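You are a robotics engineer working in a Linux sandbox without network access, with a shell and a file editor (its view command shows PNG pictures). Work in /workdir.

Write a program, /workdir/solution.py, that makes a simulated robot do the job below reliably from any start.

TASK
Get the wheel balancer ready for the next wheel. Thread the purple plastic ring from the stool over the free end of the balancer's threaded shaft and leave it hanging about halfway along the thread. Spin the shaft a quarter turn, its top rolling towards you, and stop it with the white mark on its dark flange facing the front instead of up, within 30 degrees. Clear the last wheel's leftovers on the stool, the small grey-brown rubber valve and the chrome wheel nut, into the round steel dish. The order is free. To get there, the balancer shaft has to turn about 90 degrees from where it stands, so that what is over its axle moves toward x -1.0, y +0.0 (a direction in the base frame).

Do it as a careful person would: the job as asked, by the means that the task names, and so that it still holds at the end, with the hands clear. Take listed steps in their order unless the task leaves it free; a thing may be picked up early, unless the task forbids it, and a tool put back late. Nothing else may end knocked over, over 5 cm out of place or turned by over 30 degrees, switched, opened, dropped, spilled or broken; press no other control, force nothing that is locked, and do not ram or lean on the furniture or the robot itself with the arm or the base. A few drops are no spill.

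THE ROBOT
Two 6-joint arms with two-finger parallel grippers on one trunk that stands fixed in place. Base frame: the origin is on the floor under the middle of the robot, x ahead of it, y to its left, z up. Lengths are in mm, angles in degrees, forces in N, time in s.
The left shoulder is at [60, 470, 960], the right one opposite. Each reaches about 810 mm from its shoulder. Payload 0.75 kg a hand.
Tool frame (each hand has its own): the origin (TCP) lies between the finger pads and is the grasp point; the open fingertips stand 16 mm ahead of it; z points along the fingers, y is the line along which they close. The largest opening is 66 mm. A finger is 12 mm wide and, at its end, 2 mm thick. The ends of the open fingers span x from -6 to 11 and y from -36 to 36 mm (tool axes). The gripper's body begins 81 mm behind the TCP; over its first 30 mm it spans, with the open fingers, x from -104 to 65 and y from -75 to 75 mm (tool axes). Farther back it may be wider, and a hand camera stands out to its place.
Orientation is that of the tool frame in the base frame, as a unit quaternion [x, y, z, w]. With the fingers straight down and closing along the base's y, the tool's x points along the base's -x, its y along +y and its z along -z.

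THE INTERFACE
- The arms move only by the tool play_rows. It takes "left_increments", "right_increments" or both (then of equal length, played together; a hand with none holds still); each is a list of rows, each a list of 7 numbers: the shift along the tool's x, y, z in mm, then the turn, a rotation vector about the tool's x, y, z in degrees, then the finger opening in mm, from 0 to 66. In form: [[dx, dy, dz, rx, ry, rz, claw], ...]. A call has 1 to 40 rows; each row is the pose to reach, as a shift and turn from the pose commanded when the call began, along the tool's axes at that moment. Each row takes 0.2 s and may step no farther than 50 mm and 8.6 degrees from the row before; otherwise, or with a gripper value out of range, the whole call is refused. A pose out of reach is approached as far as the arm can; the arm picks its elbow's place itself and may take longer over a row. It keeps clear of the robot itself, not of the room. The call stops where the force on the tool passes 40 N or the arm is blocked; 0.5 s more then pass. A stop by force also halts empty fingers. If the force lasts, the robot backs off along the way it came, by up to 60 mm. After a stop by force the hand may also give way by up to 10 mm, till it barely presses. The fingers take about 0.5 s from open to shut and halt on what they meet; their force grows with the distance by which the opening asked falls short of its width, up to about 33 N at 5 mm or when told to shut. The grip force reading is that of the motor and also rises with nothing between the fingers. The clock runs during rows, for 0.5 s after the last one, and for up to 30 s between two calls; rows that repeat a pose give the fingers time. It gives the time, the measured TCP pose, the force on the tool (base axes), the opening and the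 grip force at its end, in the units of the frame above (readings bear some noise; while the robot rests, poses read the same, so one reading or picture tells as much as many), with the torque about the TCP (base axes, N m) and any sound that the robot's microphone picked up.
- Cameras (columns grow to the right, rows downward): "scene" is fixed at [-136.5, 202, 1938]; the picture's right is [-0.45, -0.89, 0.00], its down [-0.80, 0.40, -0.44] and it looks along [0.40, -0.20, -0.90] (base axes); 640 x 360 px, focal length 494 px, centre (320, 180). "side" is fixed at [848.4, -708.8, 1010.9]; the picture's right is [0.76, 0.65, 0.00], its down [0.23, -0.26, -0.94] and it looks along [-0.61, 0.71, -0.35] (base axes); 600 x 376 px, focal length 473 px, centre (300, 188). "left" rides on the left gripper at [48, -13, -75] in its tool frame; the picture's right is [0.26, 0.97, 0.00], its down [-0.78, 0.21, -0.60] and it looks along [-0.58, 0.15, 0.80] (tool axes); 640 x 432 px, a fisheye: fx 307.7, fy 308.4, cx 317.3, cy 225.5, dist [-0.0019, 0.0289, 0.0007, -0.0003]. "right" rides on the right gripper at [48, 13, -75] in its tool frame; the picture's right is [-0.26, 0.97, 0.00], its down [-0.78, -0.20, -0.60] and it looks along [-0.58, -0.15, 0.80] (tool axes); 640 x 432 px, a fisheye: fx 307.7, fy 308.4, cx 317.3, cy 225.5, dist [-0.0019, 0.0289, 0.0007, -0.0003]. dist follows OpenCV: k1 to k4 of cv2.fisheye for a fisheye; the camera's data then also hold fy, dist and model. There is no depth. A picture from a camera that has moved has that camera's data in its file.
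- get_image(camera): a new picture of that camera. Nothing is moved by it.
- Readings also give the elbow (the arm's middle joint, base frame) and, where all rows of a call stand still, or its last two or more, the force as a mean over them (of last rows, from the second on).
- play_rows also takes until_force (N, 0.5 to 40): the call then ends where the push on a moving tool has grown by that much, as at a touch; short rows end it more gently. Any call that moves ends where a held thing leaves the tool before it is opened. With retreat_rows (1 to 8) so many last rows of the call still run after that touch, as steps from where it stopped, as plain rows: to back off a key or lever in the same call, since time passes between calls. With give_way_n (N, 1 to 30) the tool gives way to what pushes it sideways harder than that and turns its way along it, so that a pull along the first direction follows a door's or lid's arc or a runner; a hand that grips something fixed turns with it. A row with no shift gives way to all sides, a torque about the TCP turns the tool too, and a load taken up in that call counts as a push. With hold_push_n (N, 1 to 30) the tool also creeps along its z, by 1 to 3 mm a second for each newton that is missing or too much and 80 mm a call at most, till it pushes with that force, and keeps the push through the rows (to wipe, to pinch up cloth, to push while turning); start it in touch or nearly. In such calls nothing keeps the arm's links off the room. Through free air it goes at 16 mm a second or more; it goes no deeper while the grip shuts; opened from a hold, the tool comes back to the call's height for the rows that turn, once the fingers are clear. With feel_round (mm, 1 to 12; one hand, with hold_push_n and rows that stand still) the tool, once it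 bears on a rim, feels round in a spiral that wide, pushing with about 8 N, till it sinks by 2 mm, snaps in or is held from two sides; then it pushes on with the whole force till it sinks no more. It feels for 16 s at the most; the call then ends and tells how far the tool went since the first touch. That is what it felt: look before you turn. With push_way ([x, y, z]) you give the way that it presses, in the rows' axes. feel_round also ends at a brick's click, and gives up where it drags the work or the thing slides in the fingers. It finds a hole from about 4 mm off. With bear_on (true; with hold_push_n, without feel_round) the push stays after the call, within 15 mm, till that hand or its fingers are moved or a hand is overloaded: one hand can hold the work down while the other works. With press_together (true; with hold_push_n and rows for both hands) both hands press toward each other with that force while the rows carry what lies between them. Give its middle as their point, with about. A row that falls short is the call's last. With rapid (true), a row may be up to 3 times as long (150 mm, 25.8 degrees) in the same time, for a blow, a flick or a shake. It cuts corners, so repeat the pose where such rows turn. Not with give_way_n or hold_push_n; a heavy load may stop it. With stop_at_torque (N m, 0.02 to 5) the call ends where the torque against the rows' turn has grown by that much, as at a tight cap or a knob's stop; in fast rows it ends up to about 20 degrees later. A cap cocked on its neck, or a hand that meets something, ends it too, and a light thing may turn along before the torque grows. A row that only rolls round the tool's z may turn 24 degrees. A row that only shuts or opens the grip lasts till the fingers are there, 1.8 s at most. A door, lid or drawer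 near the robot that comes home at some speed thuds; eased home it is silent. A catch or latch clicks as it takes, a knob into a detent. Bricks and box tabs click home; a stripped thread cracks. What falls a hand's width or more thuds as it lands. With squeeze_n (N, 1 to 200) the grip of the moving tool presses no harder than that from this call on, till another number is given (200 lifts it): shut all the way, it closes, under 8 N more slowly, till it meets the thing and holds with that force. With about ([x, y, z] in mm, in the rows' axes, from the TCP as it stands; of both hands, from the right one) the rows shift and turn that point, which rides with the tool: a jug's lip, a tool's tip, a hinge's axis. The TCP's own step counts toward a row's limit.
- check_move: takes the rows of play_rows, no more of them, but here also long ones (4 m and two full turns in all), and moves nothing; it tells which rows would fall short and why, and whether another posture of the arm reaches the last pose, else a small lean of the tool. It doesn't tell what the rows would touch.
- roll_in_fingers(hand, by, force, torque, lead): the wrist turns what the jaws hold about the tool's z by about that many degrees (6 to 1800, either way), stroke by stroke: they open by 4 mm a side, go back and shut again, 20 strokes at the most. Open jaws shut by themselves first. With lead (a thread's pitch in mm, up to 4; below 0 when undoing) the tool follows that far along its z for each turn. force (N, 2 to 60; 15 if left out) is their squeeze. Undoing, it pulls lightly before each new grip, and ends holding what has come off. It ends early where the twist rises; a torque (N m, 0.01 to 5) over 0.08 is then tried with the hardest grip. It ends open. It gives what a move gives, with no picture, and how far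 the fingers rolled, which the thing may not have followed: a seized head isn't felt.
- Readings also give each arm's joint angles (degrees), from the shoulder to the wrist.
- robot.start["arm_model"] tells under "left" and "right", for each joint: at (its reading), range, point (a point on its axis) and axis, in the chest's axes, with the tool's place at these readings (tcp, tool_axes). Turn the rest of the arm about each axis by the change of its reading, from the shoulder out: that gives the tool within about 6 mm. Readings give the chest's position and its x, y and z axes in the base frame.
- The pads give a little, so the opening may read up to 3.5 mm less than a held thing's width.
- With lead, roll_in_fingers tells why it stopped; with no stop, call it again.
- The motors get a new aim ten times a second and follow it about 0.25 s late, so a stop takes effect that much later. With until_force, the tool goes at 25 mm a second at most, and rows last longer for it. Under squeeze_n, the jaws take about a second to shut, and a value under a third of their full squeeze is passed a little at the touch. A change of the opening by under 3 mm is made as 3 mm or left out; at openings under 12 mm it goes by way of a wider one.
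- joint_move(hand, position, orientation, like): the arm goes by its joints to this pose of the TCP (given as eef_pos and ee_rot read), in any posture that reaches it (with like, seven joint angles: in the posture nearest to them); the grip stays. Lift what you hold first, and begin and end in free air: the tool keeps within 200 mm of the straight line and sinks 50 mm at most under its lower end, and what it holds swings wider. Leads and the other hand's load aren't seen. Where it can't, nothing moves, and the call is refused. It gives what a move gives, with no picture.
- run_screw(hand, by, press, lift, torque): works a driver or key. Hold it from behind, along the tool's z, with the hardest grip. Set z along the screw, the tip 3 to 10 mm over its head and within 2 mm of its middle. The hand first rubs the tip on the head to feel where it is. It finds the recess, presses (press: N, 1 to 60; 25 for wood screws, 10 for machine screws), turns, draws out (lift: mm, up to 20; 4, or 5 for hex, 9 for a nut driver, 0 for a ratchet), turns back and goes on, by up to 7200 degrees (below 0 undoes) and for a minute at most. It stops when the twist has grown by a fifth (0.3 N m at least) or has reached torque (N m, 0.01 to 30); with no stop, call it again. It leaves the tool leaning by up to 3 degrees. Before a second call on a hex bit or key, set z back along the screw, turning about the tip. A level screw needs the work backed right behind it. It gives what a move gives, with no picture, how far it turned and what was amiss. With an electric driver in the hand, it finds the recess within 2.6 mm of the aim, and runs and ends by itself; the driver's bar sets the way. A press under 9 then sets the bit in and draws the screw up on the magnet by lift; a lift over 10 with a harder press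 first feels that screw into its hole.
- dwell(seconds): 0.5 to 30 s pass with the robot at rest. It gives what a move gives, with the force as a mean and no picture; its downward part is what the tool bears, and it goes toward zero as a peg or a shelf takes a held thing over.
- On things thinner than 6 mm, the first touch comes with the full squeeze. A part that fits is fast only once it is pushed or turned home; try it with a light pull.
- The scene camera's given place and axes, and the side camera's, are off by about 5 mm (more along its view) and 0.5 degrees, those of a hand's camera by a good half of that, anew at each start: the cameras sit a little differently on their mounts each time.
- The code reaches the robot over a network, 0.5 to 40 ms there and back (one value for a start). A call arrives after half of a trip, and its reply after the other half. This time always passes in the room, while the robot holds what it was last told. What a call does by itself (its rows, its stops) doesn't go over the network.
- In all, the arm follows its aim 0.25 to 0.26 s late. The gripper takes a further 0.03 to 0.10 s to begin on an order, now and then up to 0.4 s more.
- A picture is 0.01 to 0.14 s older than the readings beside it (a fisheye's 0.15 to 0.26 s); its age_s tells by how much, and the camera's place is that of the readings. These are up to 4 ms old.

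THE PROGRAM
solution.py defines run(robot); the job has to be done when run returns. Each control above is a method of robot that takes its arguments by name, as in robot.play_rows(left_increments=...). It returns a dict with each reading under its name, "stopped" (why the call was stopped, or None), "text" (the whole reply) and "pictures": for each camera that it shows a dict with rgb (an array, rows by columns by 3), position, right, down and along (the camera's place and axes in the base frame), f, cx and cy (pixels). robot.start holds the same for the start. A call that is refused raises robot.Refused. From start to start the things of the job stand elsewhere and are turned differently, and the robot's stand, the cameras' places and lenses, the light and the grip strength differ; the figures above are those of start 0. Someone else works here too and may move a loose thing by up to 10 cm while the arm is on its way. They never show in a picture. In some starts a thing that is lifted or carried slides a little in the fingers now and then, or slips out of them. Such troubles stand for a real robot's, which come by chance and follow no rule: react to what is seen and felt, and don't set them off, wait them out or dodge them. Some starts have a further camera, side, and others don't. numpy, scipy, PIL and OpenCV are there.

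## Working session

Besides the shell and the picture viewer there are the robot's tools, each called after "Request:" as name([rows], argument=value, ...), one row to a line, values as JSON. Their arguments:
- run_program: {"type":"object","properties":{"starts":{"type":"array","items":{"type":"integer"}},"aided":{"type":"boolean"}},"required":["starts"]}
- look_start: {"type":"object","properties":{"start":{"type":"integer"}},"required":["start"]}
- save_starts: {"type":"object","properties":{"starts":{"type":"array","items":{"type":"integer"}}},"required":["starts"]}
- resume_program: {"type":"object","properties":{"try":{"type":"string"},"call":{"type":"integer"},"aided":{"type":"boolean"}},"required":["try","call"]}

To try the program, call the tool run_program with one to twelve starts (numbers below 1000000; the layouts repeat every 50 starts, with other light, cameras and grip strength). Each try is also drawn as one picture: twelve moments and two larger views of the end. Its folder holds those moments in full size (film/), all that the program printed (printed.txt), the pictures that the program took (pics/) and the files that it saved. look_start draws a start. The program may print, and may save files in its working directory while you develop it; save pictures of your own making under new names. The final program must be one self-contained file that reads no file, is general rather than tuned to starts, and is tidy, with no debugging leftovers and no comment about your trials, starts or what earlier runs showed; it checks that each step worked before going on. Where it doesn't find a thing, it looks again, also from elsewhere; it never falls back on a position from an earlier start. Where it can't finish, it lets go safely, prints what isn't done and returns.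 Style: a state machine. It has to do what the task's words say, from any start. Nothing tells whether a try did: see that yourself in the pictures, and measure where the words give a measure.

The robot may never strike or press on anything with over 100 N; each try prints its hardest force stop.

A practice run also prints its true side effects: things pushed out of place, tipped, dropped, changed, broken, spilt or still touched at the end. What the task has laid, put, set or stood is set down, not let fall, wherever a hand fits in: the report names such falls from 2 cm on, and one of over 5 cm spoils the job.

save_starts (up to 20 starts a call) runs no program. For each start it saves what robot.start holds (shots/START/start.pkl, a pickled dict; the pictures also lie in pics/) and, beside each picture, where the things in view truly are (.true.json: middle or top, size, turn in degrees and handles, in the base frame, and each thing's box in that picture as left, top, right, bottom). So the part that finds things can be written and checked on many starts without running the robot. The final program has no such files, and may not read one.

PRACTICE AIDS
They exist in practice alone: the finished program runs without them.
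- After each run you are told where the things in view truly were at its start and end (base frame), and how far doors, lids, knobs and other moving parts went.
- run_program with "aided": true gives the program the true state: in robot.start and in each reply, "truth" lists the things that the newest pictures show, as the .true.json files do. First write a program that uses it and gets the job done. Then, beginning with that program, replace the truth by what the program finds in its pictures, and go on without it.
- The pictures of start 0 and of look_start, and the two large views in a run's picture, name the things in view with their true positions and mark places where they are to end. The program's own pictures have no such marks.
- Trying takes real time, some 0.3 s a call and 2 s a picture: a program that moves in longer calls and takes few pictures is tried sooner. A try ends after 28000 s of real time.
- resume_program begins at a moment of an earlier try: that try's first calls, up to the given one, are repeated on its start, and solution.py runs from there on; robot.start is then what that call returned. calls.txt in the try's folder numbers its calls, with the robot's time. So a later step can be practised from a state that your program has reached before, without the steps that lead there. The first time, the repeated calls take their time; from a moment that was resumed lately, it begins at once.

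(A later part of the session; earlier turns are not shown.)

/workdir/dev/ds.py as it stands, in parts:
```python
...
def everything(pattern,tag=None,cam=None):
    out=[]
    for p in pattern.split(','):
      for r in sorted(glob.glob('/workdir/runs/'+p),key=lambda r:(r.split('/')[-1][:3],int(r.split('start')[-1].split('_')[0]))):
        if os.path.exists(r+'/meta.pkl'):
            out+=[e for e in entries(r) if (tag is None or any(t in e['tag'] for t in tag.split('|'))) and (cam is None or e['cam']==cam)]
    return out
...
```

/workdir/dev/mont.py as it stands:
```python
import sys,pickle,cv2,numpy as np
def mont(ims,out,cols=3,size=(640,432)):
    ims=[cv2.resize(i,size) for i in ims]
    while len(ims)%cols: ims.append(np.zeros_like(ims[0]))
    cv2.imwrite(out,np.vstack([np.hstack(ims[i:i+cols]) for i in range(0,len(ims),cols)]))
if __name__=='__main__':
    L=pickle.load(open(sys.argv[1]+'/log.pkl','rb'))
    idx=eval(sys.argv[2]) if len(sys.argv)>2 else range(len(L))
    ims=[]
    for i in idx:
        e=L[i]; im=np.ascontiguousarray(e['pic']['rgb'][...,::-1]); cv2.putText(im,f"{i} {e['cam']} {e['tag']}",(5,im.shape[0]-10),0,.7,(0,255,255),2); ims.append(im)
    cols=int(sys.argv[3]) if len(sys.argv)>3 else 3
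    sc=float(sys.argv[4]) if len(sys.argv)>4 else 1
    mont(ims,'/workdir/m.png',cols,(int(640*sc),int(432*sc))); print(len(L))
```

```bash
cd /workdir && cat src/e_*.py src/f_*.py
```

```text
# ---------------------------------------------------------------- seeing the shaft

@dataclass
class Shaft:
    middle: np.ndarray  # Of the thread.
    axis: np.ndarray  # From the free end toward the flange.
    score: float

    def at(self, along):
        return self.middle + along * self.axis


def ridges(view, points):
    """The thread's ripple along the rows of a 1 mm grid: its phase, and how pure it is."""
    pixels = view.project(points)
    seen = sample(view.clear(8), pixels) > 0.99
    light = np.log(sample(view.rgb.mean(axis=-1), pixels) + 40)
    light = ndimage.gaussian_filter1d(light, THREAD_PITCH / 8, axis=1)
    detail = (light - ndimage.gaussian_filter1d(light, THREAD_PITCH / 3, axis=1)) * seen
    wave = detail * np.exp(-2j * np.pi * np.arange(points.shape[1]) / THREAD_PITCH)
    wave = ndimage.gaussian_filter(wave, (1.2, THREAD_PITCH))
    purity = np.abs(wave) / (np.sqrt(ndimage.gaussian_filter(detail ** 2, (1.2, THREAD_PITCH))) + 0.005)
    return wave / (np.abs(wave) + 1e-9), (purity - 0.3) * seen


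def best_band(purity, width, slopes):
    """The score, grid place and slope of the thread-sized band with the purest ripple."""
    half = int(THREAD_LENGTH / 2)
    side, along = np.mgrid[-width // 2 - 22:width // 2 + 23, -half:half + 1]
    bands = []
    for slope in slopes:
        stencil = np.clip(width / 2 + 0.5 - np.abs(side - along * np.tan(np.radians(slope))), 0, 1)
        scores = correlate(purity, (stencil / stencil.sum()).astype(np.float32))
        bands.append((float(scores.max()), peak(scores), np.tan(np.radians(slope))))
    return max(bands)


def spot_shaft(view):
    """Roughly where the middle of the thread lies, or None."""
    plan = Plan(view, np.array([440.0, 160.0, SHAFT_HEIGHT + 12]), 280, 1.0)
    score, place, _ = best_band(ridges(view, plan.points)[1], 40, np.arange(-8, 9, 2))
    return plan.points[place] + 14 * unit(plan.points[place] - view.position) if score > 0.06 else None


def find_shaft(view, guess):
    """The thread's pose near a guess: sideways from its outline, in depth from its pitch. Or None."""
    shaft = Shaft(guess, LEFT, 0.0)
    side, along = np.mgrid[-55:56, -190:191]
    bulge = np.sqrt(np.maximum((SHAFT_RADIUS - 1) ** 2 - side ** 2, 0))
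    lag = int(3 * THREAD_PITCH)
    for slopes in (np.arange(-8, 9, 2), np.arange(-2, 2.1, 0.5), np.arange(-1, 1.1, 0.25), [0.0]):
        offset = view.position - shaft.middle
        distance, toward = norm(across(offset, shaft.axis)), unit(across(offset, shaft.axis))
        sideways = np.cross(toward, shaft.axis)
        points = shaft.at(along[..., None]) + side[..., None] * sideways + bulge[..., None] * toward
        phase, purity = ridges(view, points)
        score, place, slope = best_band(purity, 2 * int(SHAFT_RADIUS), slopes)
        if score < 0.03:
            return None
        inside = (np.abs(side - side[place] - slope * (along - along[place])) < 14)
        phase = phase * np.maximum(purity, 0) * inside * (np.abs(along - along[place]) < THREAD_LENGTH / 2)
        drifts = np.sum(phase[:, lag:] * np.conj(phase[:, :-lag]), axis=0)
        from_foot = along[0, lag:] - lag / 2 - offset @ shaft.axis
        excess = np.angle(drifts) * THREAD_PITCH / (2 * np.pi * lag) * (distance - SHAFT_RADIUS)
        weights = np.abs(drifts) / np.abs(drifts).max()
        depth, dip = robust_fit(lambda x: weights * (excess - x[0] - 2 * np.radians(x[1]) * from_foot),
                                [10, 0.7], (distance / 25,))
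        middle = shaft.at(along[place]) + side[place] * sideways
        scale = 1 + (depth + np.radians(dip) * (along[place] - offset @ shaft.axis)) / distance
        shaft = Shaft(view.position + scale * (middle - view.position),
                      unit(shaft.axis + slope * sideways - np.radians(dip) * toward), score)
    return shaft if shaft.score > 0.08 else None


def find_shaft_end(view, guess):
    """The centre of the shaft's evenly grey end face, seen from near its axis; or None."""
    plan = Plan(view, guess, 80, 0.7, UP)
    light, discs = brightness(plan), []
    for radius in SHAFT_END_RADIUS * np.arange(0.8, 1.21, 0.05):
        face = disc((radius - 1.5) / plan.step)
        grey = mean_over(plan, light, face)
        unevenness = np.sqrt(np.abs(mean_over(plan, light * light, face) - grey * grey))
        steps = [grey - mean_over(plan, light, arc) for arc in sectors(plan, radius + 0.5, radius + 2.5, 12)]
        scores = np.mean(np.clip(np.nan_to_num(steps), 0, 0.4), axis=0) - 2 * unevenness
        discs.append((best_of(plan, scores, lambda p: np.linalg.norm(p - guess, axis=-1) < 55), radius))
    face, radius = max(discs, key=lambda pair: pair[0].score)
    centre, radius, support = trace_disc(view, face.centre, radius, (6, 4), UP)
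    if face.score < 0.05 or support < 0.4:
        return None
    return view.position + (centre - view.position) * SHAFT_END_RADIUS / radius


def round_shaft(degrees):
    """The direction that many degrees from straight up toward the robot."""
    angle = np.radians(np.asarray(degrees, float))[..., None]
    return np.cos(angle) * UP - np.sin(angle) * AHEAD


def find_mark(view, shaft):
    """The white mark's angle from straight up toward the robot, or None."""
    flange = shaft.at(THREAD_LENGTH / 2 + FLANGE_WIDTH / 2)
    angles = np.arange(-90, 200, np.degrees(1 / FLANGE_RADIUS))
    outward = unit(across(round_shaft(angles), shaft.axis))[:, None]
    points = flange + (FLANGE_RADIUS + 2) * outward + np.arange(-35, 36.0)[:, None] * shaft.axis
    pixels = view.project(points)
    light = np.log(sample(view.rgb.min(axis=-1), pixels) + 20)
    rows, columns = np.mgrid[-22:23, -10:11]
    margins = [(np.abs(rows) < 4) & (sign * columns > 7) for sign in (-1, 1)]
    onward = [(np.abs(columns) < 5) & (sign * rows > 6) for sign in (-1, 1)]
    around = [correlate(light, (region / region.sum()).astype(np.float32)) for region in margins + onward]
    contrast = cv2.blur(light, (7, 5)) - np.max([*around[:2], np.minimum(*around[2:])], axis=0)
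    facing = np.sum(unit(view.position - points) * outward, axis=-1) > 0.1
    contrast *= facing * sample(view.clear(3), pixels)
    contrast[:, :19] = contrast[:, -19:] = 0
    global LAST; c2=contrast.copy(); c2[max(0,peak(contrast)[0]-25):peak(contrast)[0]+25]=0; LAST=round(float(contrast.max()),2),round(float(c2.max()),2)
    return float(angles[peak(contrast)[0]]) if contrast.max() > 0.45 else None


def find_hanging_ring(view, shaft):
    """How far from the thread's middle the ring hangs on it, or None."""
    region, _ = purple_region(view)
    rays = view.rays(np.argwhere(region)[:, ::-1].astype(float))
    offset, square = shaft.middle - view.position, across(rays, shaft.axis)
    nearest = rays * (square @ offset / np.sum(square * square, axis=1))[:, None] - offset
    along, aside = nearest @ shaft.axis, nearest @ unit(np.cross(offset, shaft.axis))
    on_thread = (np.abs(along) < THREAD_LENGTH / 2 + 10) & (np.abs(aside) < 2 * RING_LIP)
    if min(np.sum(on_thread & (sign * aside > SHAFT_RADIUS - 4)) for sign in (-1, 1)) < 15:
        return None
    return float(np.median(along[on_thread & (np.abs(aside) > SHAFT_RADIUS)]))


# ---------------------------------------------------------------- planning

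DOWN = frame(-UP, LEFT)  # Fingers straight down, the camera on the robot's side.
PAD = np.array([2.0, 0.0, 0.0])  # The middle of the pads, in the tool frame.
RING_IN_PINCH = np.array([2.0, 29.0, 13.0])  # The ring's centre when it is held by its wall.
RING_IN_GRIP = np.array([2.0, 0.0, 37.0])  # The ring's centre when it is held by its faces.


@dataclass(frozen=True)
class Kind:
    """A loose thing's bulk, as upright cylinders along its axis, and how it is gripped."""
    name: str
    radius: float
    height: float
    spread: tuple
    opening: float
    tip_height: float  # Of the fingertips over the seat.
    least_width: float = 0.0

    def feet(self, sighting):
        return sighting.centre + np.multiply.outer(self.spread, 0 * UP if sighting.axis is None else sighting.axis)

    def outline(self, sighting):
        rims = self.feet(sighting)[:, None] + self.radius * heading(np.arange(0, 360, 45.0))
        return np.vstack([*rims, *(rims + self.height * UP)])


RING = Kind("ring", RING_LIP, RING_HEIGHT, (0,), 26.0, 2.5)
NUT = Kind("wheel nut", NUT_RADIUS, NUT_HEIGHT, (-5, 5), 44.0, 4.0, 12.0)
VALVE = Kind("valve", VALVE_RADIUS, 2 * VALVE_RADIUS, (-13, 0, 13), 34.0, 3.0, 3.0)


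def hand_points(opening):
    """Points on the fingers, and points on the gripper's body and the wrist, in the tool frame."""
    fingers = np.vstack([finger_points(opening, side).reshape(-1, 3) for side in (-1, 1)])
    body = list(itertools.product(np.linspace(-104, 65, 6), np.linspace(-75, 75, 6), (-81, -111)))
    wrist = [45 * heading(np.arange(0, 360, 60.0)) + [0, 0, z] for z in (-160, -200, -240)]
    return fingers, np.vstack([body, *wrist])


def corner_gaps(first, second):
    """The distance to a solid corner, from the distances to the planes of its two faces."""
    return np.hypot(np.maximum(first, 0), np.maximum(second, 0)) + np.minimum(np.maximum(first, second), 0)


def cylinder_gaps(points, foot, radius, height, bore=-np.inf):
    offsets = points - foot
    distance = np.hypot(offsets[..., 0], offsets[..., 1])
    return corner_gaps(np.maximum(bore - distance, distance - radius), offsets[..., 2] - height)


def leaning(yaws, leans):
    """Tool axes for fingers that close along one of the yaws, upright or leaning to any side."""
    tilts = [np.eye(3)] + [turn(lean * heading(way)) for lean in leans for way in np.arange(0, 360, 45.0)]
    return np.array([frame(-UP, heading(yaw)) @ tilt for yaw in yaws for tilt in tilts])


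def angle_between(axes, other):
    cosine = (np.einsum("...ij,ij->...", axes, other) - 1) / 2
    return np.degrees(np.arccos(np.clip(cosine, -1, 1)))


def placed(points, positions, axes):
    """Points of the tool frame in the base frame, for each of some poses."""
    return positions[:, None] + points @ axes.transpose(0, 2, 1)


@dataclass
class Room:
    """Where things were last seen."""
    shaft: Shaft = None
    stool: np.ndarray = None  # The centre of the seat's top.
    dish: np.ndarray = None
    on_seat: dict = field(default_factory=dict)
    in_dish: dict = field(default_factory=dict)

    def shift(self, offset, dish_only=False):
        """Move the dish with its contents, or the stool with all that is on it."""
        self.dish = self.dish + offset
        for sighting in [*self.in_dish.values(), *([] if dish_only else self.on_seat.values())]:
            sighting.centre = sighting.centre + offset
        if not dish_only:
            self.stool = self.stool + offset

    def on_bare_seat(self, points):
        from_stool, from_dish = (np.linalg.norm((points - p)[..., :2], axis=-1) for p in (self.stool, self.dish))
        return (from_stool < STOOL_RADIUS + 10) & (from_dish > DISH_RADIUS)

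    def dish_spots(self):
        radii = (14, 20, 26) if self.in_dish else (17,)
        return np.vstack([self.dish + DISH_FLOOR * UP + radius * heading(np.arange(0, 360, 30.0)) for radius in radii])

    def seat_spots(self):
        spots = np.vstack([self.stool + radius * heading(np.arange(0, 360, 30.0)) for radius in (40, 90)])
        return spots[self.on_bare_seat(spots)]

    def gaps(self, points, but=None):
        """How far points are from the robot's platform, the shaft and what stands on the seat."""
        x, y, z = np.moveaxis(points, -1, 0)
        gaps = [corner_gaps(x - PLATFORM_FRONT - 10, np.maximum(PLATFORM_UNDERSIDE - z, z - PLATFORM_TOP) - 10),
                cylinder_gaps(points, self.dish, DISH_RADIUS + 1, DISH_HEIGHT, DISH_BORE)]
        if self.shaft is not None:
            end = self.shaft.at(-THREAD_LENGTH / 2)
            gaps.append(corner_gaps(np.hypot(x - end[0], z - end[2]) - SHAFT_RADIUS, end[1] - y) - 15)
        for kind, sighting in [*self.on_seat.items(), *self.in_dish.items()]:
            if kind is not but:
                gaps += [cylinder_gaps(points, foot, kind.radius, kind.height) for foot in kind.feet(sighting)]
        return np.min(gaps, axis=0)

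    def hand_gaps(self, positions, axes, opening, but=None):
        """The room that the hand has in each of some poses; its body counts as a little larger."""
        fingers, body = (placed(points, positions, axes) for points in hand_points(opening))
        body_gaps = np.minimum(self.gaps(body), body[..., 2] - self.stool[2]) - 8
        return np.minimum(self.gaps(fingers, but).min(axis=1), body_gaps.min(axis=1))


def best_pose(arm, positions, axes, merits, lifts):
    """The pose with most merit that the arm reaches, along with the given offsets from it."""
    for k in np.argsort(-merits):
        if np.isfinite(merits[k]) and arm.reaches(positions[k] + lifts[k], axes[k]):
            return positions[k], axes[k]
    raise Setback(f"the {arm.side} hand finds no pose with room for it")


def plan_grasp(room, arm, kind, present=None):
    """A pose for gripping a thing on the seat; the present axes are kept if they will do."""
    sighting = room.on_seat[kind]
    if sighting.axis is None:
        yaws = np.arange(0, 360, 15.0)
    else:
        yaws = np.degrees(np.arctan2(sighting.axis[1], sighting.axis[0])) + np.array([-90, 90, -78, 78, -102, 102])
    axes = leaning(yaws, (7, 14, 21, 28))
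    if present is not None:
        axes = np.concatenate([axes, [present]])
    y, z = axes[:, :, 1], axes[:, :, 2]
    positions = sighting.centre + min(kind.height / 2, 12) * UP - axes @ PAD
    if kind is RING:
        positions -= (RING_BORE + RING_WALL) / 2 * unit(across(y, UP))
    lowest = placed(hand_points(kind.opening)[0], positions, axes)[..., 2].min(axis=1)
    positions += z * ((sighting.centre[2] + kind.tip_height - lowest) / z[:, 2])[:, None]
    gaps = np.min([room.hand_gaps(positions - back * z, axes, kind.opening, kind) for back in (0, 35, 80)], axis=0)
    merits = np.where(gaps > -3, 2 * np.minimum(gaps, 6) + np.minimum(gaps, 16), -np.inf)
    merits -= 0.25 * np.degrees(np.arccos(np.minimum(-z[:, 2], 1))) + 25 * np.abs(y[:, 2])
    if sighting.axis is not None:
        merits -= 60 * (y @ sighting.axis) ** 2
    if present is None:
        merits -= 0.01 * angle_between(axes, frame(-UP, np.cross(UP, arm.outward(sighting.centre))))
    else:
        merits -= 0.08 * np.minimum(angle_between(axes, present), 60)
    return best_pose(arm, positions, axes, merits, np.stack([0 * z, -80 * z, 0 * z + 75 * UP], axis=1))


def carrying_axes(arm, place, axes):
    """The given axes turned about the vertical, as they are or leaning along the arm."""
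    tilts = [turn(lean * np.cross(arm.outward(place), UP)) for lean in (0, -10, 10, 20, 30)]
    return [tilt @ turn(yaw * UP) @ axes for tilt in tilts for yaw in np.arange(0, 360, 20.0)]


def plan_set_down(room, arm, spots, options, opening):
    """The pose, with one of some axes, that has the hand's load just over the freest of some spots."""
    upright = options[0][2]
    axes, spots = (np.array(column) for column in zip(*itertools.product(options, spots)))
    positions = spots - axes @ arm.load.mean(axis=0)
    hanging = placed(np.vstack([arm.load, hand_points(opening)[0]]), positions, axes)
    positions[:, 2] += spots[:, 2] + 2 - hanging[..., 2].min(axis=1)
    gaps = np.min([room.hand_gaps(positions + lift * UP, axes, opening) for lift in (0, 55)]
                  + [room.gaps(placed(arm.load, positions, axes)).min(axis=1)], axis=0)
    tilt = np.degrees(np.arccos(np.clip(axes[:, 2] @ upright, -1, 1)))
    merits = np.where(gaps > -6, 2 * np.minimum(gaps, 4) + np.minimum(gaps, 12), -np.inf)
    merits -= 0.3 * tilt + 0.04 * angle_between(axes, arm.axes)
    merits -= (0.1 if len(options) == 1 else 0.02) * np.linalg.norm(positions - arm.position, axis=1)
    return best_pose(arm, positions, axes, merits, np.tile([0 * UP, 75 * UP], (len(axes), 1, 1)))


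def plan_hand_over(room, left, right, ring):
    """Poses over the seat for the right hand, which offers the ring it holds, and for the left, which takes it."""
    held = frame(-ring.normal, LEFT)
    for height, aside, ahead, slope in itertools.product((135, 165, 200), (70, 100, 130), (0, 35, 70), (40, 30, 50)):
        centre = room.stool + [ahead, aside, height]
        giving, taking = turn(slope * AHEAD) @ DOWN @ held.T, turn((slope - 90) * AHEAD) @ DOWN
        poses = (centre - giving @ ring.centre, giving), (centre - taking @ RING_IN_GRIP, taking)
        if all(room.hand_gaps(np.array([p, p - 80 * a[:, 2]]), np.array([a, a]), 50).min() > 20
               and arm.reaches([p + 20 * a[:, 2], p - 80 * a[:, 2]], a) for arm, (p, a) in zip((right, left), poses)):
            return poses
    raise Setback("the hands find no place to meet")


def plan_threading(arm, end):
    """Axes that have the ring as square to the shaft as the arm can reach, from before its end to its middle."""
    way = end + [(5, -38, 0), (0, -40, 100), (0, THREAD_LENGTH / 4, 0), (0, THREAD_LENGTH / 2, 0)]
    for askew, slope in itertools.product((0, 4, 8, 12, 16, 20), (35, 42, 28)):
        axes = turn(-slope * LEFT) @ turn(-askew * AHEAD) @ DOWN
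        positions = way - axes @ RING_IN_GRIP
        clear = (positions - WRIST_LENGTH * axes[:, 2])[:, 0].min() > PLATFORM_FRONT + 35
        if clear and arm.reaches(positions, axes):
            return axes
    raise Setback("the shaft's end is out of reach")
```

```bash
cd /workdir && cat src/g_*.py
```

```text
# ---------------------------------------------------------------- the job

class State(enum.Enum):
    CHOOSE = "choose"
    LOCATE_SHAFT = "locate_shaft"
    GAUGE_SHAFT = "gauge_shaft"
    TURN_SHAFT = "turn_shaft"
    SURVEY_STOOL = "survey_stool"
    PICK = "pick"
    SET_DOWN = "set_down"
    HAND_OVER = "hand_over"
    LINE_UP = "line_up"
    THREAD_RING = "thread_ring"
    SLIDE_RING = "slide_ring"
    RECOVER = "recover"
    FINISH = "finish"
    DONE = "done"


MARK = "mark"
GOALS = {MARK: "the white mark is not turned to the front",
         RING: "the ring does not hang halfway along the thread",
         VALVE: "the valve is not in the dish",
         NUT: "the wheel nut is not in the dish"}
ROUNDS_PER_GOAL = 14
MARK_GOAL, MARK_TOLERANCE, RING_TOLERANCE = 90.0, 12.0, 20.0
FLANGE_SQUEEZE = 15.0
TRAVEL_HEIGHT = STOOL_HEIGHT + 170
PARKING = {"left": np.array([310.0, 200.0, 960.0]), "right": np.array([380.0, -390.0, 960.0])}


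class Job:
    """The state machine. Each state is a method that does one step, checks it and names the next state."""

    def __init__(self, robot):
        self.link = Link(robot)
        self.left, self.right = Arm(self.link, "left"), Arm(self.link, "right")
        self.room = Room()
        self.goal, self.met, self.rounds = None, set(), dict.fromkeys(GOALS, 0)
        self.gauged = self.surveyed = False  # Whether what was seen of the shaft, and of the stool, still holds.
        self.surveys = 0
        self.mark = None  # Degrees from straight up toward the robot.
        self.entry = None  # The left hand's pose with the ring on the shaft's very end.
        self.ring_along = None  # From the thread's middle, if the ring hangs on it.

    def run(self):
        state = State.CHOOSE
        while state is not State.DONE:
            try:
                state = getattr(self, state.value)()
            except Setback as setback:
                print(f"Setback in {state.name}: {setback}")
                state = {State.RECOVER: State.CHOOSE, State.FINISH: State.DONE}.get(state, State.RECOVER)
        for goal, shortfall in GOALS.items():
            if goal not in self.met:
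                print(f"Not done: {shortfall}.")

    # ------------------------------------------------------------ steering

    def choose(self):
        pending = [goal for goal in GOALS if goal not in self.met and self.rounds[goal] < ROUNDS_PER_GOAL]
        if not pending:
            return State.FINISH
        self.goal = pending[0]
        self.rounds[self.goal] += 1
        if self.right.load is not None or (self.left.load is not None and self.goal is not RING):
            return State.RECOVER
        if self.left.load is not None:
            return State.LINE_UP
        if self.goal in (MARK, RING) and not self.gauged:
            return State.LOCATE_SHAFT if self.room.shaft is None else State.GAUGE_SHAFT
        if self.goal is MARK:
            return State.TURN_SHAFT
        if self.goal is RING and self.ring_along is not None:
            return State.SLIDE_RING
        return State.PICK if self.surveyed else State.SURVEY_STOOL

    def recover(self):
        """Get both hands clear. The left keeps the ring for another go; any other load goes back on the seat."""
        left, right = self.left, self.right
        self.surveyed = False
        if left.opening < RING_HEIGHT - 5:
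            left.load = None
        if left.load is None:
            self.park(left)
        else:
            ring = left.position + left.axes @ RING_IN_GRIP
            too_near = (ring - self.room.shaft.at(-THREAD_LENGTH / 2 - 40)) @ LEFT
            left.move(left.position - max(too_near, 0) * LEFT, pace=8)
        if right.load is not None:
            self.put_back(right, right.axes)
        self.park(right)
        if left.load is not None and self.goal is not RING:
            self.put_back(left, turn(-50 * AHEAD) @ DOWN)
            self.park(left)
        return State.CHOOSE

    def finish(self):
        if self.left.load is not None or self.right.load is not None:
            self.goal = None
            self.recover()
        self.park(self.left)
        self.park(self.right)
        return State.DONE

    def put_back(self, arm, axes):
        room, opening = self.room, arm.opening + 20
        position, axes = plan_set_down(room, arm, room.seat_spots(), carrying_axes(arm, room.stool, axes), opening)
        arm.move(at_height(arm.position, max(arm.position[2], position[2] + DISH_HEIGHT + 14)))
        arm.follow(arm.route(position + (DISH_HEIGHT + 14) * UP, axes))
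        arm.settle(position, axes, tolerance=3, pace=8)
        arm.grip(opening)
        arm.load = None

    def rise(self, arm):
        """Back the empty hand out along its fingers, then take it up to where it can swing freely."""
        if arm.claw == 0:
            arm.grip(min(arm.opening + 14, WIDE_OPEN))
        if arm.position[2] < TRAVEL_HEIGHT - 15:
            arm.move(arm.position - 25 * arm.axes[:, 2], hold=0, learn=False)
            arm.move(at_height(arm.position, max(arm.position[2], TRAVEL_HEIGHT)), hold=1)

    def park(self, arm):
        if norm(arm.position - PARKING[arm.side]) > 30:
            self.rise(arm)
            arm.swing(PARKING[arm.side], DOWN)

    # ------------------------------------------------------------ the shaft

    def locate_shaft(self):
        arm = self.left
        arm.look()
        places = np.array([(295.0, 165, 960), (335, 235, 960), (275, 95, 960)])
        for view in arm.views((place, turn(-20 * LEFT) @ DOWN) for place in places):
            rough = spot_shaft(view)
            shaft = None if rough is None else find_shaft(view, rough)
            if shaft is not None:
                break
        else:
            raise Setback("the shaft is not in sight")
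        middle, axes = at_height(shaft.middle, SHAFT_HEIGHT), turn(180 * UP) @ DOWN
        arm.swing(middle + 120 * UP, axes)
        for height in (100, 60):
            arm.move(middle + height * UP, axes)
            shaft = find_shaft(arm.look(), middle)
            if shaft is None:
                raise Setback("the thread is not where it was seen")
            middle = shaft.at((middle - shaft.middle) @ shaft.axis)
        self.room.shaft = Shaft(middle, LEFT, shaft.score)
        arm.move(middle + 120 * UP, axes)
        return State.GAUGE_SHAFT

    def gauge_shaft(self):
        """Read the mark's angle, and the ring's place if it hangs on the thread."""
        arm, known = self.left, self.room.shaft
        arm.grip(WIDE_OPEN)
        eyes = known.at(90) + 260 * round_shaft([47, 60, 40, 25])
        for view in arm.views(arm.viewpoint(eye, known.at(110), LEFT, 15) for eye in eyes):
            shaft = find_shaft(view, known.middle)
            self.mark = None if shaft is None else find_mark(view, shaft)
            if self.mark is not None:
                break
        else:
            raise Setback("the white mark is not in sight")
        self.gauged, self.ring_along = True, find_hanging_ring(view, shaft)
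        self.met -= {MARK, RING}
        if abs(self.mark - MARK_GOAL) < MARK_TOLERANCE:
            self.met.add(MARK)
        if self.ring_along is not None and abs(self.ring_along) < RING_TOLERANCE:
            self.met.add(RING)
        return State.CHOOSE

    def turn_shaft(self):
        """Pinch the flange lightly near its rim and draw it round along an arc over the top."""
        arm, stroke = self.left, np.clip(MARK_GOAL - self.mark, -88, 88)
        self.gauged = False
        hub = self.room.shaft.at((THREAD_LENGTH + FLANGE_WIDTH) / 2) - DOWN @ PAD
        start = (FLANGE_RADIUS - 9) * round_shaft(-stroke / 2)
        arc = (FLANGE_RADIUS - 9) * round_shaft(stroke * (arm.eased(abs(stroke) / 4) - 0.5))
        arm.swing(hub + [-30, 0, 165], DOWN)
        arm.move(hub + [-30, 0, 135], DOWN)
        shaft = find_shaft(arm.look(), self.room.shaft.middle)
        if shaft is None:
            raise Setback("the thread is not where it was seen")
        flange = shaft.at((THREAD_LENGTH + FLANGE_WIDTH) / 2)
        hub[1] = flange[1] + (flange - arm.position) @ across(shaft.axis, LEFT)
        axes = frame(across(-UP, shaft.axis), shaft.axis)
        arm.move(at_height(hub + start, hub[2] + 125), axes, hold=0, learn=False)
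        arm.settle(hub + start, axes, tolerance=3, pace=12)
        arm.grip(0, FLANGE_SQUEEZE)
        if not FLANGE_WIDTH - 6 < arm.opening < FLANGE_WIDTH + 12:
            raise Setback("the fingers do not have the flange")
        hub[1] = arm.position[1]
        arm.follow([(hub + point, axes) for point in arc], learn=False)
        arm.grip(WIDE_OPEN)
        arm.move(arm.position + 90 * UP)
        return State.GAUGE_SHAFT

    # ------------------------------------------------------------ the stool

    def survey_stool(self):
        """Find the seat, the dish and the loose things, from another side each time."""
        arm, room = self.right, self.room
        sides = np.array([(-120, 0, 440), (-60, -110, 360), (-130, 70, 360), (-40, 0, 320)])
        self.rise(arm)
        arm.grip(WIDE_OPEN)
        seat = spot_stool(arm.look()) if room.stool is None else room.stool
        if seat is None:
            seat = np.array([430.0, -260.0, STOOL_HEIGHT])
        for _ in range(len(sides) + 1):
            order = np.roll(sides, -self.surveys, axis=0)
            view = next(arm.views(arm.viewpoint(seat + side, seat, LEFT, 22) for side in order), None)
            stool = None if view is None else find_stool(view)
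            if stool is not None and norm(stool - seat) > 70:
                seat = stool
                continue
            dish = None if stool is None else find_dish(view, stool)
            if dish is not None:
                self.note_seat(view, stool, dish)
                if self.goal in self.met or self.goal in room.on_seat:
                    self.surveyed = True
                    return State.CHOOSE
            self.surveys += 1
        raise Setback(f"the {self.goal.name} is not in sight")

    def note_seat(self, view, stool, dish):
        """A part that was let go in the dish counts as cleared while it is not seen on the seat."""
        room = self.room
        if room.dish is not None:
            room.shift(dish - room.dish)
        room.stool, room.dish = stool, dish
        sightings = {kind: self.sight(view, kind, stool, STOOL_RADIUS + 10) for kind in (RING, VALVE, NUT)}
        room.on_seat = {kind: sighting for kind, sighting in sightings.items() if sighting is not None}
        self.met = (self.met | set(room.in_dish)) - set(room.on_seat)

    def sight(self, view, kind, centre, reach):
        """A thing on the seat within reach of a point, or None."""
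        def allowed(points):
            return self.room.on_bare_seat(points) & (np.linalg.norm((points - centre)[..., :2], axis=-1) < reach)

        if kind is RING:
            ring = find_ring(view, UP, 6, centre + RING_HEIGHT / 2 * UP)
            if ring is None or abs(ring.centre[2] - centre[2]) > 0.15 * norm(ring.centre - view.position):
                return None
            sighting = Sighting(ring.centre - RING_HEIGHT / 2 * UP, ring.quality)
            if norm(ring.centre - view.position) > 200:
                sighting.centre = view.on_plane(view.project(sighting.centre), centre[2])
            return sighting if allowed(sighting.centre) else None
        if kind is VALVE:
            valve = find_valve(view, centre, reach, allowed)
            return valve if valve.score > 0.25 else None
        standing = find_standing_nut(view, centre, reach, allowed)
        if standing.score > 0.55:
            return standing
        lying = find_lying_nut(view, centre, reach, allowed)
        return lying if lying.score > 0.5 else None

    def update_dish(self, view):
        dish = find_dish(view, self.room.stool)
        if dish is not None:
            self.room.shift(dish - self.room.dish, dish_only=True)
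        return dish is not None

    def look_closer(self, drift, around):
        """Find the thing anew, and the things around it. A shift within `drift` is the arm's and applies to all."""
        room, kind, view = self.room, self.goal, self.right.look()
        expected = room.on_seat[kind].centre
        sighting = self.sight(view, kind, expected, 75)
        if sighting is None:
            raise Setback(f"the {kind.name} is no longer where it was seen")
        moved = sighting.centre - expected
        room.shift(moved if norm(moved) < drift else moved * UP)
        room.on_seat[kind] = sighting
        if around:
            self.update_dish(view)
            for other, known in room.on_seat.items():
                if other is not kind and norm(known.centre - sighting.centre) < 110:
                    room.on_seat[other] = self.sight(view, other, known.centre, 50) or known

    def pick(self):
        """Close in on the thing, looking again at each stage; grip it, lift it and check that it came along."""
        arm, room, kind = self.right, self.room, self.goal
        far, near = 80.0, kind.height + 14 - kind.tip_height
        self.surveyed = False
        position, axes = plan_grasp(room, arm, kind)
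        self.rise(arm)
        arm.grip(kind.opening)
        arm.swing(at_height(position - far * axes[:, 2], TRAVEL_HEIGHT), axes)
        stand_off, drift = far, 65.0
        for _ in range(8):
            arm.follow(arm.route(position - stand_off * axes[:, 2], axes))
            self.look_closer(drift, around=stand_off == far)
            drift = 20.0
            present, (position, axes) = axes, plan_grasp(room, arm, kind, axes)
            aside, twist = norm(across(position - arm.position, axes[:, 2])), angle_between(axes, present)
            if stand_off == near and aside < 5 and twist < 8:
                break
            if stand_off == near and (aside > 20 or twist > 25):
                arm.move(arm.position - (far - near) * present[:, 2])
            stand_off = near if aside < 20 and twist < 25 else far
        else:
            raise Setback(f"the hand does not get over the {kind.name}")
        arm.settle(position, axes, tolerance=2.5, pace=6)
        arm.grip(0)
        arm.load = (kind.outline(room.on_seat.pop(kind)) - position) @ axes
        self.check_part()
        arm.move(at_height(arm.position, position[2] + DISH_HEIGHT + 16), pace=12)
        self.check_part()
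        return State.HAND_OVER if kind is RING else State.SET_DOWN

    def check_part(self):
        if self.right.opening < self.goal.least_width:
            self.right.load = None
            raise Setback(f"the {self.goal.name} is not between the fingers")

    def set_down(self):
        """Carry the part low over the rim, lower it to the dish's floor and let go."""
        arm, room, kind = self.right, self.room, self.goal
        opening = arm.opening + 12
        position, axes = plan_set_down(room, arm, room.dish_spots(), carrying_axes(arm, room.dish, arm.axes), opening)
        for _ in range(4):
            arm.follow(arm.route(position + (DISH_HEIGHT - DISH_FLOOR + 14) * UP, axes))
            self.check_part()
            if not self.update_dish(arm.look()):
                raise Setback("the dish is no longer where it was seen")
            position, axes = plan_set_down(room, arm, room.dish_spots(), [axes], opening)
            if norm(across(position - arm.position, UP)) < 15:
                break
        else:
            raise Setback("the hand does not get over the dish")
        arm.move(at_height(position, arm.position[2]), axes, hold=0, learn=False)
        arm.settle(position, axes, tolerance=3, pace=8)
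        self.check_part()
        arm.grip(opening)
        centre, arm.load = position + axes @ arm.load.mean(axis=0), None
        axis = unit(across(axes[:, 0], UP)) if kind is VALVE else None
        room.in_dish[kind] = Sighting(at_height(centre, room.dish[2] + DISH_FLOOR), 1.0, axis)
        arm.move(arm.position + 75 * UP, pace=12)
        return State.SURVEY_STOOL

    # ------------------------------------------------------------ the ring

    def ring_in_pinch(self):
        """The ring in the right hand's tool frame."""
        view = self.right.look()
        ring = find_ring(view, -view.tool_axes[:, 2], 25, view.from_tool(RING_IN_PINCH))
        if ring is None or norm(view.to_tool(ring.centre) - RING_IN_PINCH) > 22:
            self.right.load = None
            raise Setback("the ring is not between the fingers")
        return Ring(view.to_tool(ring.centre), ring.normal @ view.tool_axes, ring.quality)

    def hand_over(self):
        """The left hand takes the ring by its faces, which leaves its bore free."""
        left, right = self.left, self.right
        giving, (position, axes) = plan_hand_over(self.room, left, right, self.ring_in_pinch())
        right.follow(right.route(*giving))
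        held = self.ring_in_pinch()
        centre = right.position + right.axes @ held.centre
        left.grip(50)
        left.swing(position - 80 * axes[:, 2], axes)
        normal, stand_off = right.axes @ held.normal, 60.0
        for _ in range(8):
            left.move(centre - axes @ RING_IN_GRIP - stand_off * axes[:, 2], axes, pace=12)
            view = left.look()
            ring = find_ring(view, normal, 15, centre)
            if ring is None or norm(ring.centre - centre) > 25 + stand_off:
                self.ring_in_pinch()
                raise Setback("the left hand does not see the ring")
            centre, normal = ring.centre, ring.normal
            miss = view.to_tool(centre) - RING_IN_GRIP
            if stand_off == 0 and np.all(np.abs(miss) < [3, 4, 2.5]):
                break
            if stand_off > 0:
                axes = frame(across(axes[:, 2], normal), -normal)
            stand_off = 26.0 if stand_off > 26 or norm(miss[:2]) > 12 else 0.0
        left.grip(0)
        if abs(left.opening - RING_HEIGHT) > 5:
            raise Setback("the left hand does not have the ring")
        right.grip(RING.opening)
        left.load, right.load = RING_IN_GRIP + RING_LIP * heading(np.arange(0, 360, 45.0))[:, [0, 2, 1]], None
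        right.move(right.position - 60 * right.axes[:, 2])
        return State.LINE_UP

    def line_up(self):
        """The left hand brings the ring in front of the shaft's end while the right camera looks through it."""
        left, right, end = self.left, self.right, self.room.shaft.at(-THREAD_LENGTH / 2)
        stages = [np.array(offset) for offset in ((0, -40, 100), (0, -34, 60), (0, -26, 0), (0, -14, 0))]
        axes = plan_threading(left, end)
        self.gauged = False
        left.follow(left.route(end + stages[0] - axes @ RING_IN_GRIP, axes))
        right.grip(WIDE_OPEN)
        eyes = end + [(-50, -220, 48), (-20, -240, 60), (-70, -200, 60)]
        for view in right.views(right.viewpoint(eye, end, -AHEAD, 18) for eye in eyes):
            seen_end = find_shaft_end(view, end)
            if seen_end is not None:
                break
        else:
            raise Setback("the shaft's end is not in sight")
        target = seen_end - 3.0 * across(axes[:, 2], LEFT)
        for look in range(10):
            ring = find_ring(view, -axes[:, 1], 15, target + stages[0])
            if ring is None or left.opening < RING_HEIGHT - 5:
                raise Setback("the ring is not seen in the left hand")
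            entry = left.position + left.axes @ RING_IN_GRIP + target - ring.centre
            aside = norm(across(target + stages[0] - ring.centre, LEFT))
            if len(stages) == 1 and aside < 2.5:
                break
            if len(stages) > 2 or (len(stages) == 2 and aside < 10):
                stages.pop(0)
            if look == 0:
                axes = plan_threading(left, entry)
            left.move(entry + stages[0] - axes @ RING_IN_GRIP, axes, pace=12)
            view = right.look()
        else:
            raise Setback("the ring does not line up with the shaft")
        if norm(across(entry - end, LEFT)) > 45:
            raise Setback("the two cameras disagree on where the shaft's end is")
        self.entry = entry - axes @ RING_IN_GRIP, axes
        return State.THREAD_RING

    def thread_ring(self):
        """Ease the ring over the end, carry it to the thread's middle, lower it and let go."""
        arm, (entry, axes) = self.left, self.entry
        arm.move(entry + 25 * LEFT, axes, pace=6)
        if (arm.position - entry) @ LEFT < 14 or arm.opening < RING_HEIGHT - 5:
            raise Setback("the ring does not go over the shaft's end")
        middle = entry + THREAD_LENGTH / 2 * LEFT
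        try:
            arm.move(middle, axes, pace=10)
            arm.move(middle - 5 * UP, axes)
        finally:
            arm.load = None
        arm.grip(36)
        arm.move(arm.position - 90 * axes[:, 2])
        return State.GAUGE_SHAFT

    def slide_ring(self):
        """Straddle the thread beyond the ring with open fingers and push the ring to the middle."""
        arm, shaft, side = self.left, self.room.shaft, np.sign(self.ring_along)
        self.gauged = False
        start = shaft.at(min(self.ring_along + side * 32, THREAD_LENGTH / 2 - 18)) + 4 * UP
        goal = shaft.at(side * 8) + 4 * UP
        axes = np.array([turn(-lean * AHEAD) @ turn(90 * UP) @ DOWN for lean in (0, 10, 20, 30)])
        lifts = np.tile([0 * UP, 110 * UP, goal - start], (len(axes), 1, 1))
        _, axes = best_pose(arm, np.tile(start, (len(axes), 1)), axes, -np.arange(len(axes)), lifts)
        self.park(self.right)
        arm.grip(56)
        arm.swing(start + 110 * UP, axes)
        arm.move(start + 55 * UP, axes)
        arm.settle(start, axes, tolerance=3, pace=10)
        arm.move(goal, axes, pace=8)
        arm.move(goal + side * 25 * LEFT, axes, hold=0, learn=False)
        arm.move(arm.position + 110 * UP)
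        return State.GAUGE_SHAFT


def run(robot):
    Job(robot).run()
```

```bash
cd /workdir && cat build.sh dev/rec.py dev/ds.py dev/ed.py dev/x_drop.py
```

```text
#!/bin/bash
# build.sh [dev [extra]]
cd /workdir
if [ -z "$1" ]; then cat src/*.py > solution.py; else cat src/*.py dev/rec.py $2 > solution.py; fi
python3 -c "import solution" && rm -rf __pycache__ && wc -l solution.py


# ---- development recorder
import pickle as _pickle, sys as _sys, time as _time
np.set_printoptions(precision=1, suppress=True, linewidth=170)
_NAMES={'ring':'purple hub ring','wheel nut':'chrome wheel nut','valve':'perished snap-in valve'}
def _say(*a):
    open('log.txt','a').write(' '.join(str(x) for x in a)+'\n')
def _where():
    f=_sys._getframe(1); o=''
    while f:
        if f.f_code.co_name in [s.value for s in State] and isinstance(f.f_locals.get('self'),Job):
            g=f.f_locals['self'].goal; return f"{f.f_code.co_name} {getattr(g,'name',g)} {f.f_locals.get('stand_off',f.f_locals.get('gap',''))}"
        f=f.f_back
    return o
class Rec:
    def __init__(s, robot):
        s._r = robot; s.start = robot.start; s.Refused = robot.Refused; s.log = []; s.last = robot.start; s.truth = {}; s.n=0
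        s.note(robot.start)
    def note(s, r):
        for t in r.get('truth') or []: s.truth[t['name']] = t
    def get_image(s, camera):
        r = s._r.get_image(camera=camera); s.note(r); s.n+=1
        s.log.append(dict(tag=_where(), cam=camera, truth=dict(s.truth), seen=[t['name'] for t in r.get('truth') or []], mount=_job.right.mount.shift if camera=='right' else _job.left.mount.shift,
                          r={k: v for k, v in s.last.items() if k not in ('pictures', 'truth', 'text', 'arm_model')}))
        _pickle.dump(s.log, open('meta.pkl', 'wb'))
        _say(s.n,'LOOK',camera,_where(),{k[-4:]:(t['centre'],t.get('tilt')) for k,t in s.truth.items() if k in _NAMES.values() and k in s.log[-1]['seen'] and _NAMES.get(getattr(_job.goal,'name',0))==k})
        return r
    def __getattr__(s, n):
        def f(**k):
            s.n+=1; s.last = getattr(s._r, n)(**k); s.note(s.last)
            if s.last['stopped']: _say(s.n,'STOP', s.last['t'], s.last['stopped'])
            t=[l for l in s.last['text'].split('\n') if 'sound' in l or 'hear' in l]
            if t: _say(s.n,t)
            return s.last
        return f
_play=Arm.play; _moves=[]
def _logged(s,aims,*a,**k):
    j0=s.joints; _play(s,aims,*a,**k)
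    _moves.append(dict(side=s.side,j0=j0,aims=[s.inverse(*a,s.joints)[0] for a in aims[-1:]],j=s.joints,claw=s.claw,F=s.reading('wrist_force')))
    _pickle.dump(_moves,open('moves.pkl','wb'))
Arm.play=_logged
_follow=Arm.follow
def _f(s,poses,*a,**k):
    _follow(s,poses,*a,**k); _say(s.link.robot.n,' ',s.side[0],'at',s.position,'err',s.position-poses[-1][0],'F',s.reading('wrist_force').round(),'w',s.opening,'j',s.joints.round())
Arm.follow=_f
_grip=Arm.grip
def _g(s,o,*a,**k):
    _grip(s,o,*a,**k); _say(s.link.robot.n,' ',s.side[0],'grip',o,'->',s.opening,s.reading('finger_force'),'F',s.reading('wrist_force').round())
Arm.grip=_g
def _wrap(n):
    f=globals()[n]
    def g(*a,**k):
        t=_time.process_time(); r=f(*a,**k); x=''
        if n=='find_ring' and r: x=f'tool {a[0].to_tool(r.centre)} n {r.normal@a[0].tool_axes*57}'
        if n.startswith('plan_') and isinstance(r,tuple) and isinstance(r[0],np.ndarray): _say('     ',n,r[0],'y',r[1][:,1]*57,'z',r[1][:,2]*57,f'{_time.process_time()-t:.1f}s'); return r
        _say('     ',n,str(r).replace('array','').replace('np.float64','').replace('\n','')[:230],x,f'{_time.process_time()-t:.1f}s'); return r
    globals()[n]=g
for _n in list(globals()):
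    if _n.startswith(('find_','plan_')): _wrap(_n)
def run(robot):
    global _job
    _job=Job(Rec(robot))
    if 'PREPARE' in globals(): PREPARE(_job)
    _job.run(); _say('mounts',_job.left.mount.shift,_job.right.mount.shift)
import sys,glob,json,pickle,os,cv2,numpy as np
sys.path.insert(0,'/workdir/dev')
from mont import mont
np.set_printoptions(precision=1, suppress=True, linewidth=190)
def source(*parts):
    import types
    m=types.ModuleType('sol'); sys.modules['sol']=m
    files=sorted(glob.glob('/workdir/src/*.py'))
    if parts: files=[f for f in files if os.path.basename(f)[0] in parts]
    for f in files: exec(compile(open(f).read(),f,'exec'),m.__dict__)
    return m
def entries(run):
    M=pickle.load(open(run+'/meta.pkl','rb'))
    F=[f for f in sorted(glob.glob(run+'/pics/*.png'),key=lambda f:int(os.path.basename(f).split('_')[0])) if not os.path.basename(f).startswith('000_')]
    for e,f in zip(M,F): e['file']=f; e['run']=os.path.basename(run)
    return M[:len(F)]
def everything(pattern,tag=None,cam=None):
    out=[]
    for p in pattern.split(','):
      for r in sorted(glob.glob('/workdir/runs/'+p),key=lambda r:(r.split('/')[-1][:3],int(r.split('start')[-1].split('_')[0]))):
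        if os.path.exists(r+'/meta.pkl'):
            out+=[e for e in entries(r) if (tag is None or any(t in e['tag'] for t in tag.split('|'))) and (cam is None or e['cam']==cam)]
    return out
def picture(e):
    d=json.load(open(e['file'][:-4]+'.json')); d['rgb']=cv2.imread(e['file'])[...,::-1].copy(); return d
def view(S,e):
    from scipy.spatial.transform import Rotation
    r=e['r']; c=e['cam']
    return S.View(picture(e),np.array(r[c+'_eef_pos'],float),Rotation.from_quat(r[c+'_ee_rot']).as_matrix(),float(r[c+'_width']))
def bgr(e,label=True):
    im=cv2.imread(e['file'])
    if label: cv2.putText(im,f"{e['run']} {os.path.basename(e['file'])[:3]} {e['tag']}",(40,425),0,.55,(0,255,255),1)
    return im
def dots(im,px,col=(0,255,0),r=0):
    for u,v in np.asarray(px).reshape(-1,2):
        if np.isfinite(u+v) and abs(u)<1e4 and abs(v)<1e4: cv2.circle(im,(int(round(u)),int(round(v))),r,col,-1)
if __name__=='__main__':
    E=everything(sys.argv[1],sys.argv[2] if len(sys.argv)>2 and sys.argv[2] else None)
    if len(sys.argv)>5: E=eval('E['+sys.argv[5]+']')
    cols=int(sys.argv[3]) if len(sys.argv)>3 else 3; sc=float(sys.argv[4]) if len(sys.argv)>4 else 1
    mont([bgr(e) for e in E],'/workdir/m.png',cols,(int(640*sc),int(432*sc))); print(len(E))
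def sub(f,a,b):
    f='/workdir/src/'+[x for x in __import__('os').listdir('/workdir/src') if x.startswith(f)][0]
    s=open(f).read(); assert s.count(a)>=1,(f,a); open(f,'w').write(s.replace(a,b))
def between(f,a,b,new):
    f='/workdir/src/'+[x for x in __import__('os').listdir('/workdir/src') if x.startswith(f)][0]
    s=open(f).read(); i=s.index(a); j=s.index(b,i) if b else len(s); open(f,'w').write(s[:i]+new+s[j:])
def PREPARE(job):
    job.met|={MARK,RING}; job.rounds[RING]=99
    dropped=set(); down=job.set_down
    def set_down():
        if job.goal in dropped: return down()
        dropped.add(job.goal); a=job.right
        a.move(a.position-15*UP, a.axes@turn([0,20,0]) if job.goal is NUT else a.axes); a.grip(50); a.load=None
        raise Setback('dropped on purpose')
    job.set_down=set_down
    if job.link.robot.start['left_eef_pos'][0]%2<1: GOALS[VALVE]=GOALS.pop(VALVE)
```

```bash
cd /workdir && cat > dev/t_lying.py <<'EOF'
import sys; sys.path.insert(0,'/workdir/dev')
from ds import *
E=everything(sys.argv[1],'survey|pick','right')
for e in E:
    t=e['truth']
    n=t.get('chrome wheel nut')
    print(e['run'],os.path.basename(e['file'])[:3],e['tag'],n and (n['centre'],n.get('tilt'),n.get('turn')), 'chrome wheel nut' in e['seen'])
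print(E[0]['truth'].keys()); print(E[0]['truth']['chrome wheel nut'])
EOF
python3 dev/t_lying.py '015_start12,013_start6' | cut -c1-400 | tail -60
```

```text
013_start6 290 pick wheel nut 80.0 ([446.0, -379.0, 650.0], 0, None) True
013_start6 293 pick wheel nut 37.0 ([446.0, -379.0, 650.0], 0, None) True
013_start6 309 survey_stool wheel nut  ([410.0, -396.0, 645.0], 90, None) True
013_start6 311 survey_stool wheel nut  ([410.0, -396.0, 645.0], 90, None) True
013_start6 313 survey_stool wheel nut  ([410.0, -396.0, 645.0], 90, None) True
013_start6 316 survey_stool wheel nut  ([410.0, -396.0, 645.0], 90, None) True
013_start6 318 survey_stool wheel nut  ([410.0, -396.0, 645.0], 90, None) True
013_start6 322 survey_stool wheel nut  ([410.0, -396.0, 645.0], 90, None) True
013_start6 324 survey_stool wheel nut  ([410.0, -396.0, 645.0], 90, None) True
013_start6 326 survey_stool wheel nut  ([410.0, -396.0, 645.0], 90, None) True
013_start6 329 survey_stool wheel nut  ([410.0, -396.0, 645.0], 90, None) True
013_start6 331 survey_stool wheel nut  ([410.0, -396.0, 645.0], 90, None) True
013_start6 335 survey_stool wheel nut  ([410.0, -396.0, 645.0], 90, None) True
013_start6 337 survey_stool wheel nut  ([410.0, -396.0, 645.0], 90, None) True
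013_start6 339 survey_stool wheel nut  ([410.0, -396.0, 645.0], 90, None) True
013_start6 341 survey_stool wheel nut  ([410.0, -396.0, 645.0], 90, None) True
013_start6 346 pick wheel nut 80.0 ([410.0, -396.0, 645.0], 90, None) True
013_start6 352 survey_stool wheel nut  ([410.0, -396.0, 645.0], 90, None) True
013_start6 354 survey_stool wheel nut  ([410.0, -396.0, 645.0], 90, None) True
013_start6 356 survey_stool wheel nut  ([410.0, -396.0, 645.0], 90, None) True
013_start6 359 survey_stool wheel nut  ([410.0, -396.0, 645.0], 90, None) True
013_start6 361 survey_stool wheel nut  ([410.0, -396.0, 645.0], 90, None) True
013_start6 365 survey_stool wheel nut  ([410.0, -396.0, 645.0], 90, None) True
013_start6 367 survey_stool wheel nut  ([410.0, -396.0, 645.0], 90, None) True
013_start6 369 survey_stool wheel nut  ([410.0, -396.0, 645.0], 90, None) True
013_start6 371 survey_stool wheel nut  ([410.0, -396.0, 645.0], 90, None) True
013_start6 374 survey_stool wheel nut  ([410.0, -396.0, 645.0], 90, None) True
013_start6 378 survey_stool wheel nut  ([410.0, -396.0, 645.0], 90, None) True
013_start6 380 survey_stool wheel nut  ([410.0, -396.0, 645.0], 90, None) True
013_start6 382 survey_stool wheel nut  ([410.0, -396.0, 645.0], 90, None) True
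013_start6 384 survey_stool wheel nut  ([410.0, -396.0, 645.0], 90, None) True
013_start6 386 survey_stool wheel nut  ([410.0, -396.0, 645.0], 90, None) True
013_start6 390 survey_stool wheel nut  ([410.0, -396.0, 645.0], 90, None) True
013_start6 393 survey_stool wheel nut  ([410.0, -396.0, 645.0], 90, None) True
013_start6 395 survey_stool wheel nut  ([410.0, -396.0, 645.0], 90, None) True
013_start6 397 survey_stool wheel nut  ([410.0, -396.0, 645.0], 90, None) True
013_start6 399 survey_stool wheel nut  ([410.0, -396.0, 645.0], 90, None) True
013_start6 403 survey_stool wheel nut  ([410.0, -396.0, 645.0], 90, None) True
013_start6 405 survey_stool wheel nut  ([410.0, -396.0, 645.0], 90, None) True
013_start6 407 survey_stool wheel nut  ([410.0, -396.0, 645.0], 90, None) True
013_start6 409 survey_stool wheel nut  ([410.0, -396.0, 645.0], 90, None) True
013_start6 412 survey_stool wheel nut  ([410.0, -396.0, 645.0], 90, None) True
013_start6 416 survey_stool wheel nut  ([410.0, -396.0, 645.0], 90, None) True
013_start6 418 survey_stool wheel nut  ([410.0, -396.0, 645.0], 90, None) True
013_start6 420 survey_stool wheel nut  ([410.0, -396.0, 645.0], 90, None) True
013_start6 422 survey_stool wheel nut  ([410.0, -396.0, 645.0], 90, None) True
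013_start6 424 survey_stool wheel nut  ([410.0, -396.0, 645.0], 90, None) True
013_start6 428 survey_stool wheel nut  ([410.0, -396.0, 645.0], 90, None) True
013_start6 431 survey_stool wheel nut  ([410.0, -396.0, 645.0], 90, None) True
013_start6 433 survey_stool wheel nut  ([410.0, -396.0, 645.0], 90, None) True
013_start6 435 survey_stool wheel nut  ([410.0, -396.0, 645.0], 90, None) True
013_start6 437 survey_stool wheel nut  ([410.0, -396.0, 645.0], 90, None) True
013_start6 441 survey_stool wheel nut  ([410.0, -396.0, 645.0], 90, None) True
013_start6 443 survey_stool wheel nut  ([410.0, -396.0, 645.0], 90, None) True
013_start6 445 survey_stool wheel nut  ([410.0, -396.0, 645.0], 90, None) True
013_start6 447 survey_stool wheel nut  ([410.0, -396.0, 645.0], 90, None) True
013_start6 449 survey_stool wheel nut  ([410.0, -396.0, 645.0], 90, None) True
013_start6 454 pick wheel nut 80.0 ([410.0, -396.0, 645.0], 90, None) True
dict_keys(['purple hub ring', 'balancer shaft thread', 'balancer shaft', 'perished snap-in valve', 'top dish', 'chrome wheel nut', 'steel parts dish', 'balancer hood', 'workshop stool'])
{'name': 'chrome wheel nut', 'centre': [590.0, -202.0, 650.0], 'size': [22.0, 19.0, 30.0], 'yaw': 25.0, 'tilt': 0, 'foot_top_z': [635.0, 665.0]}
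```

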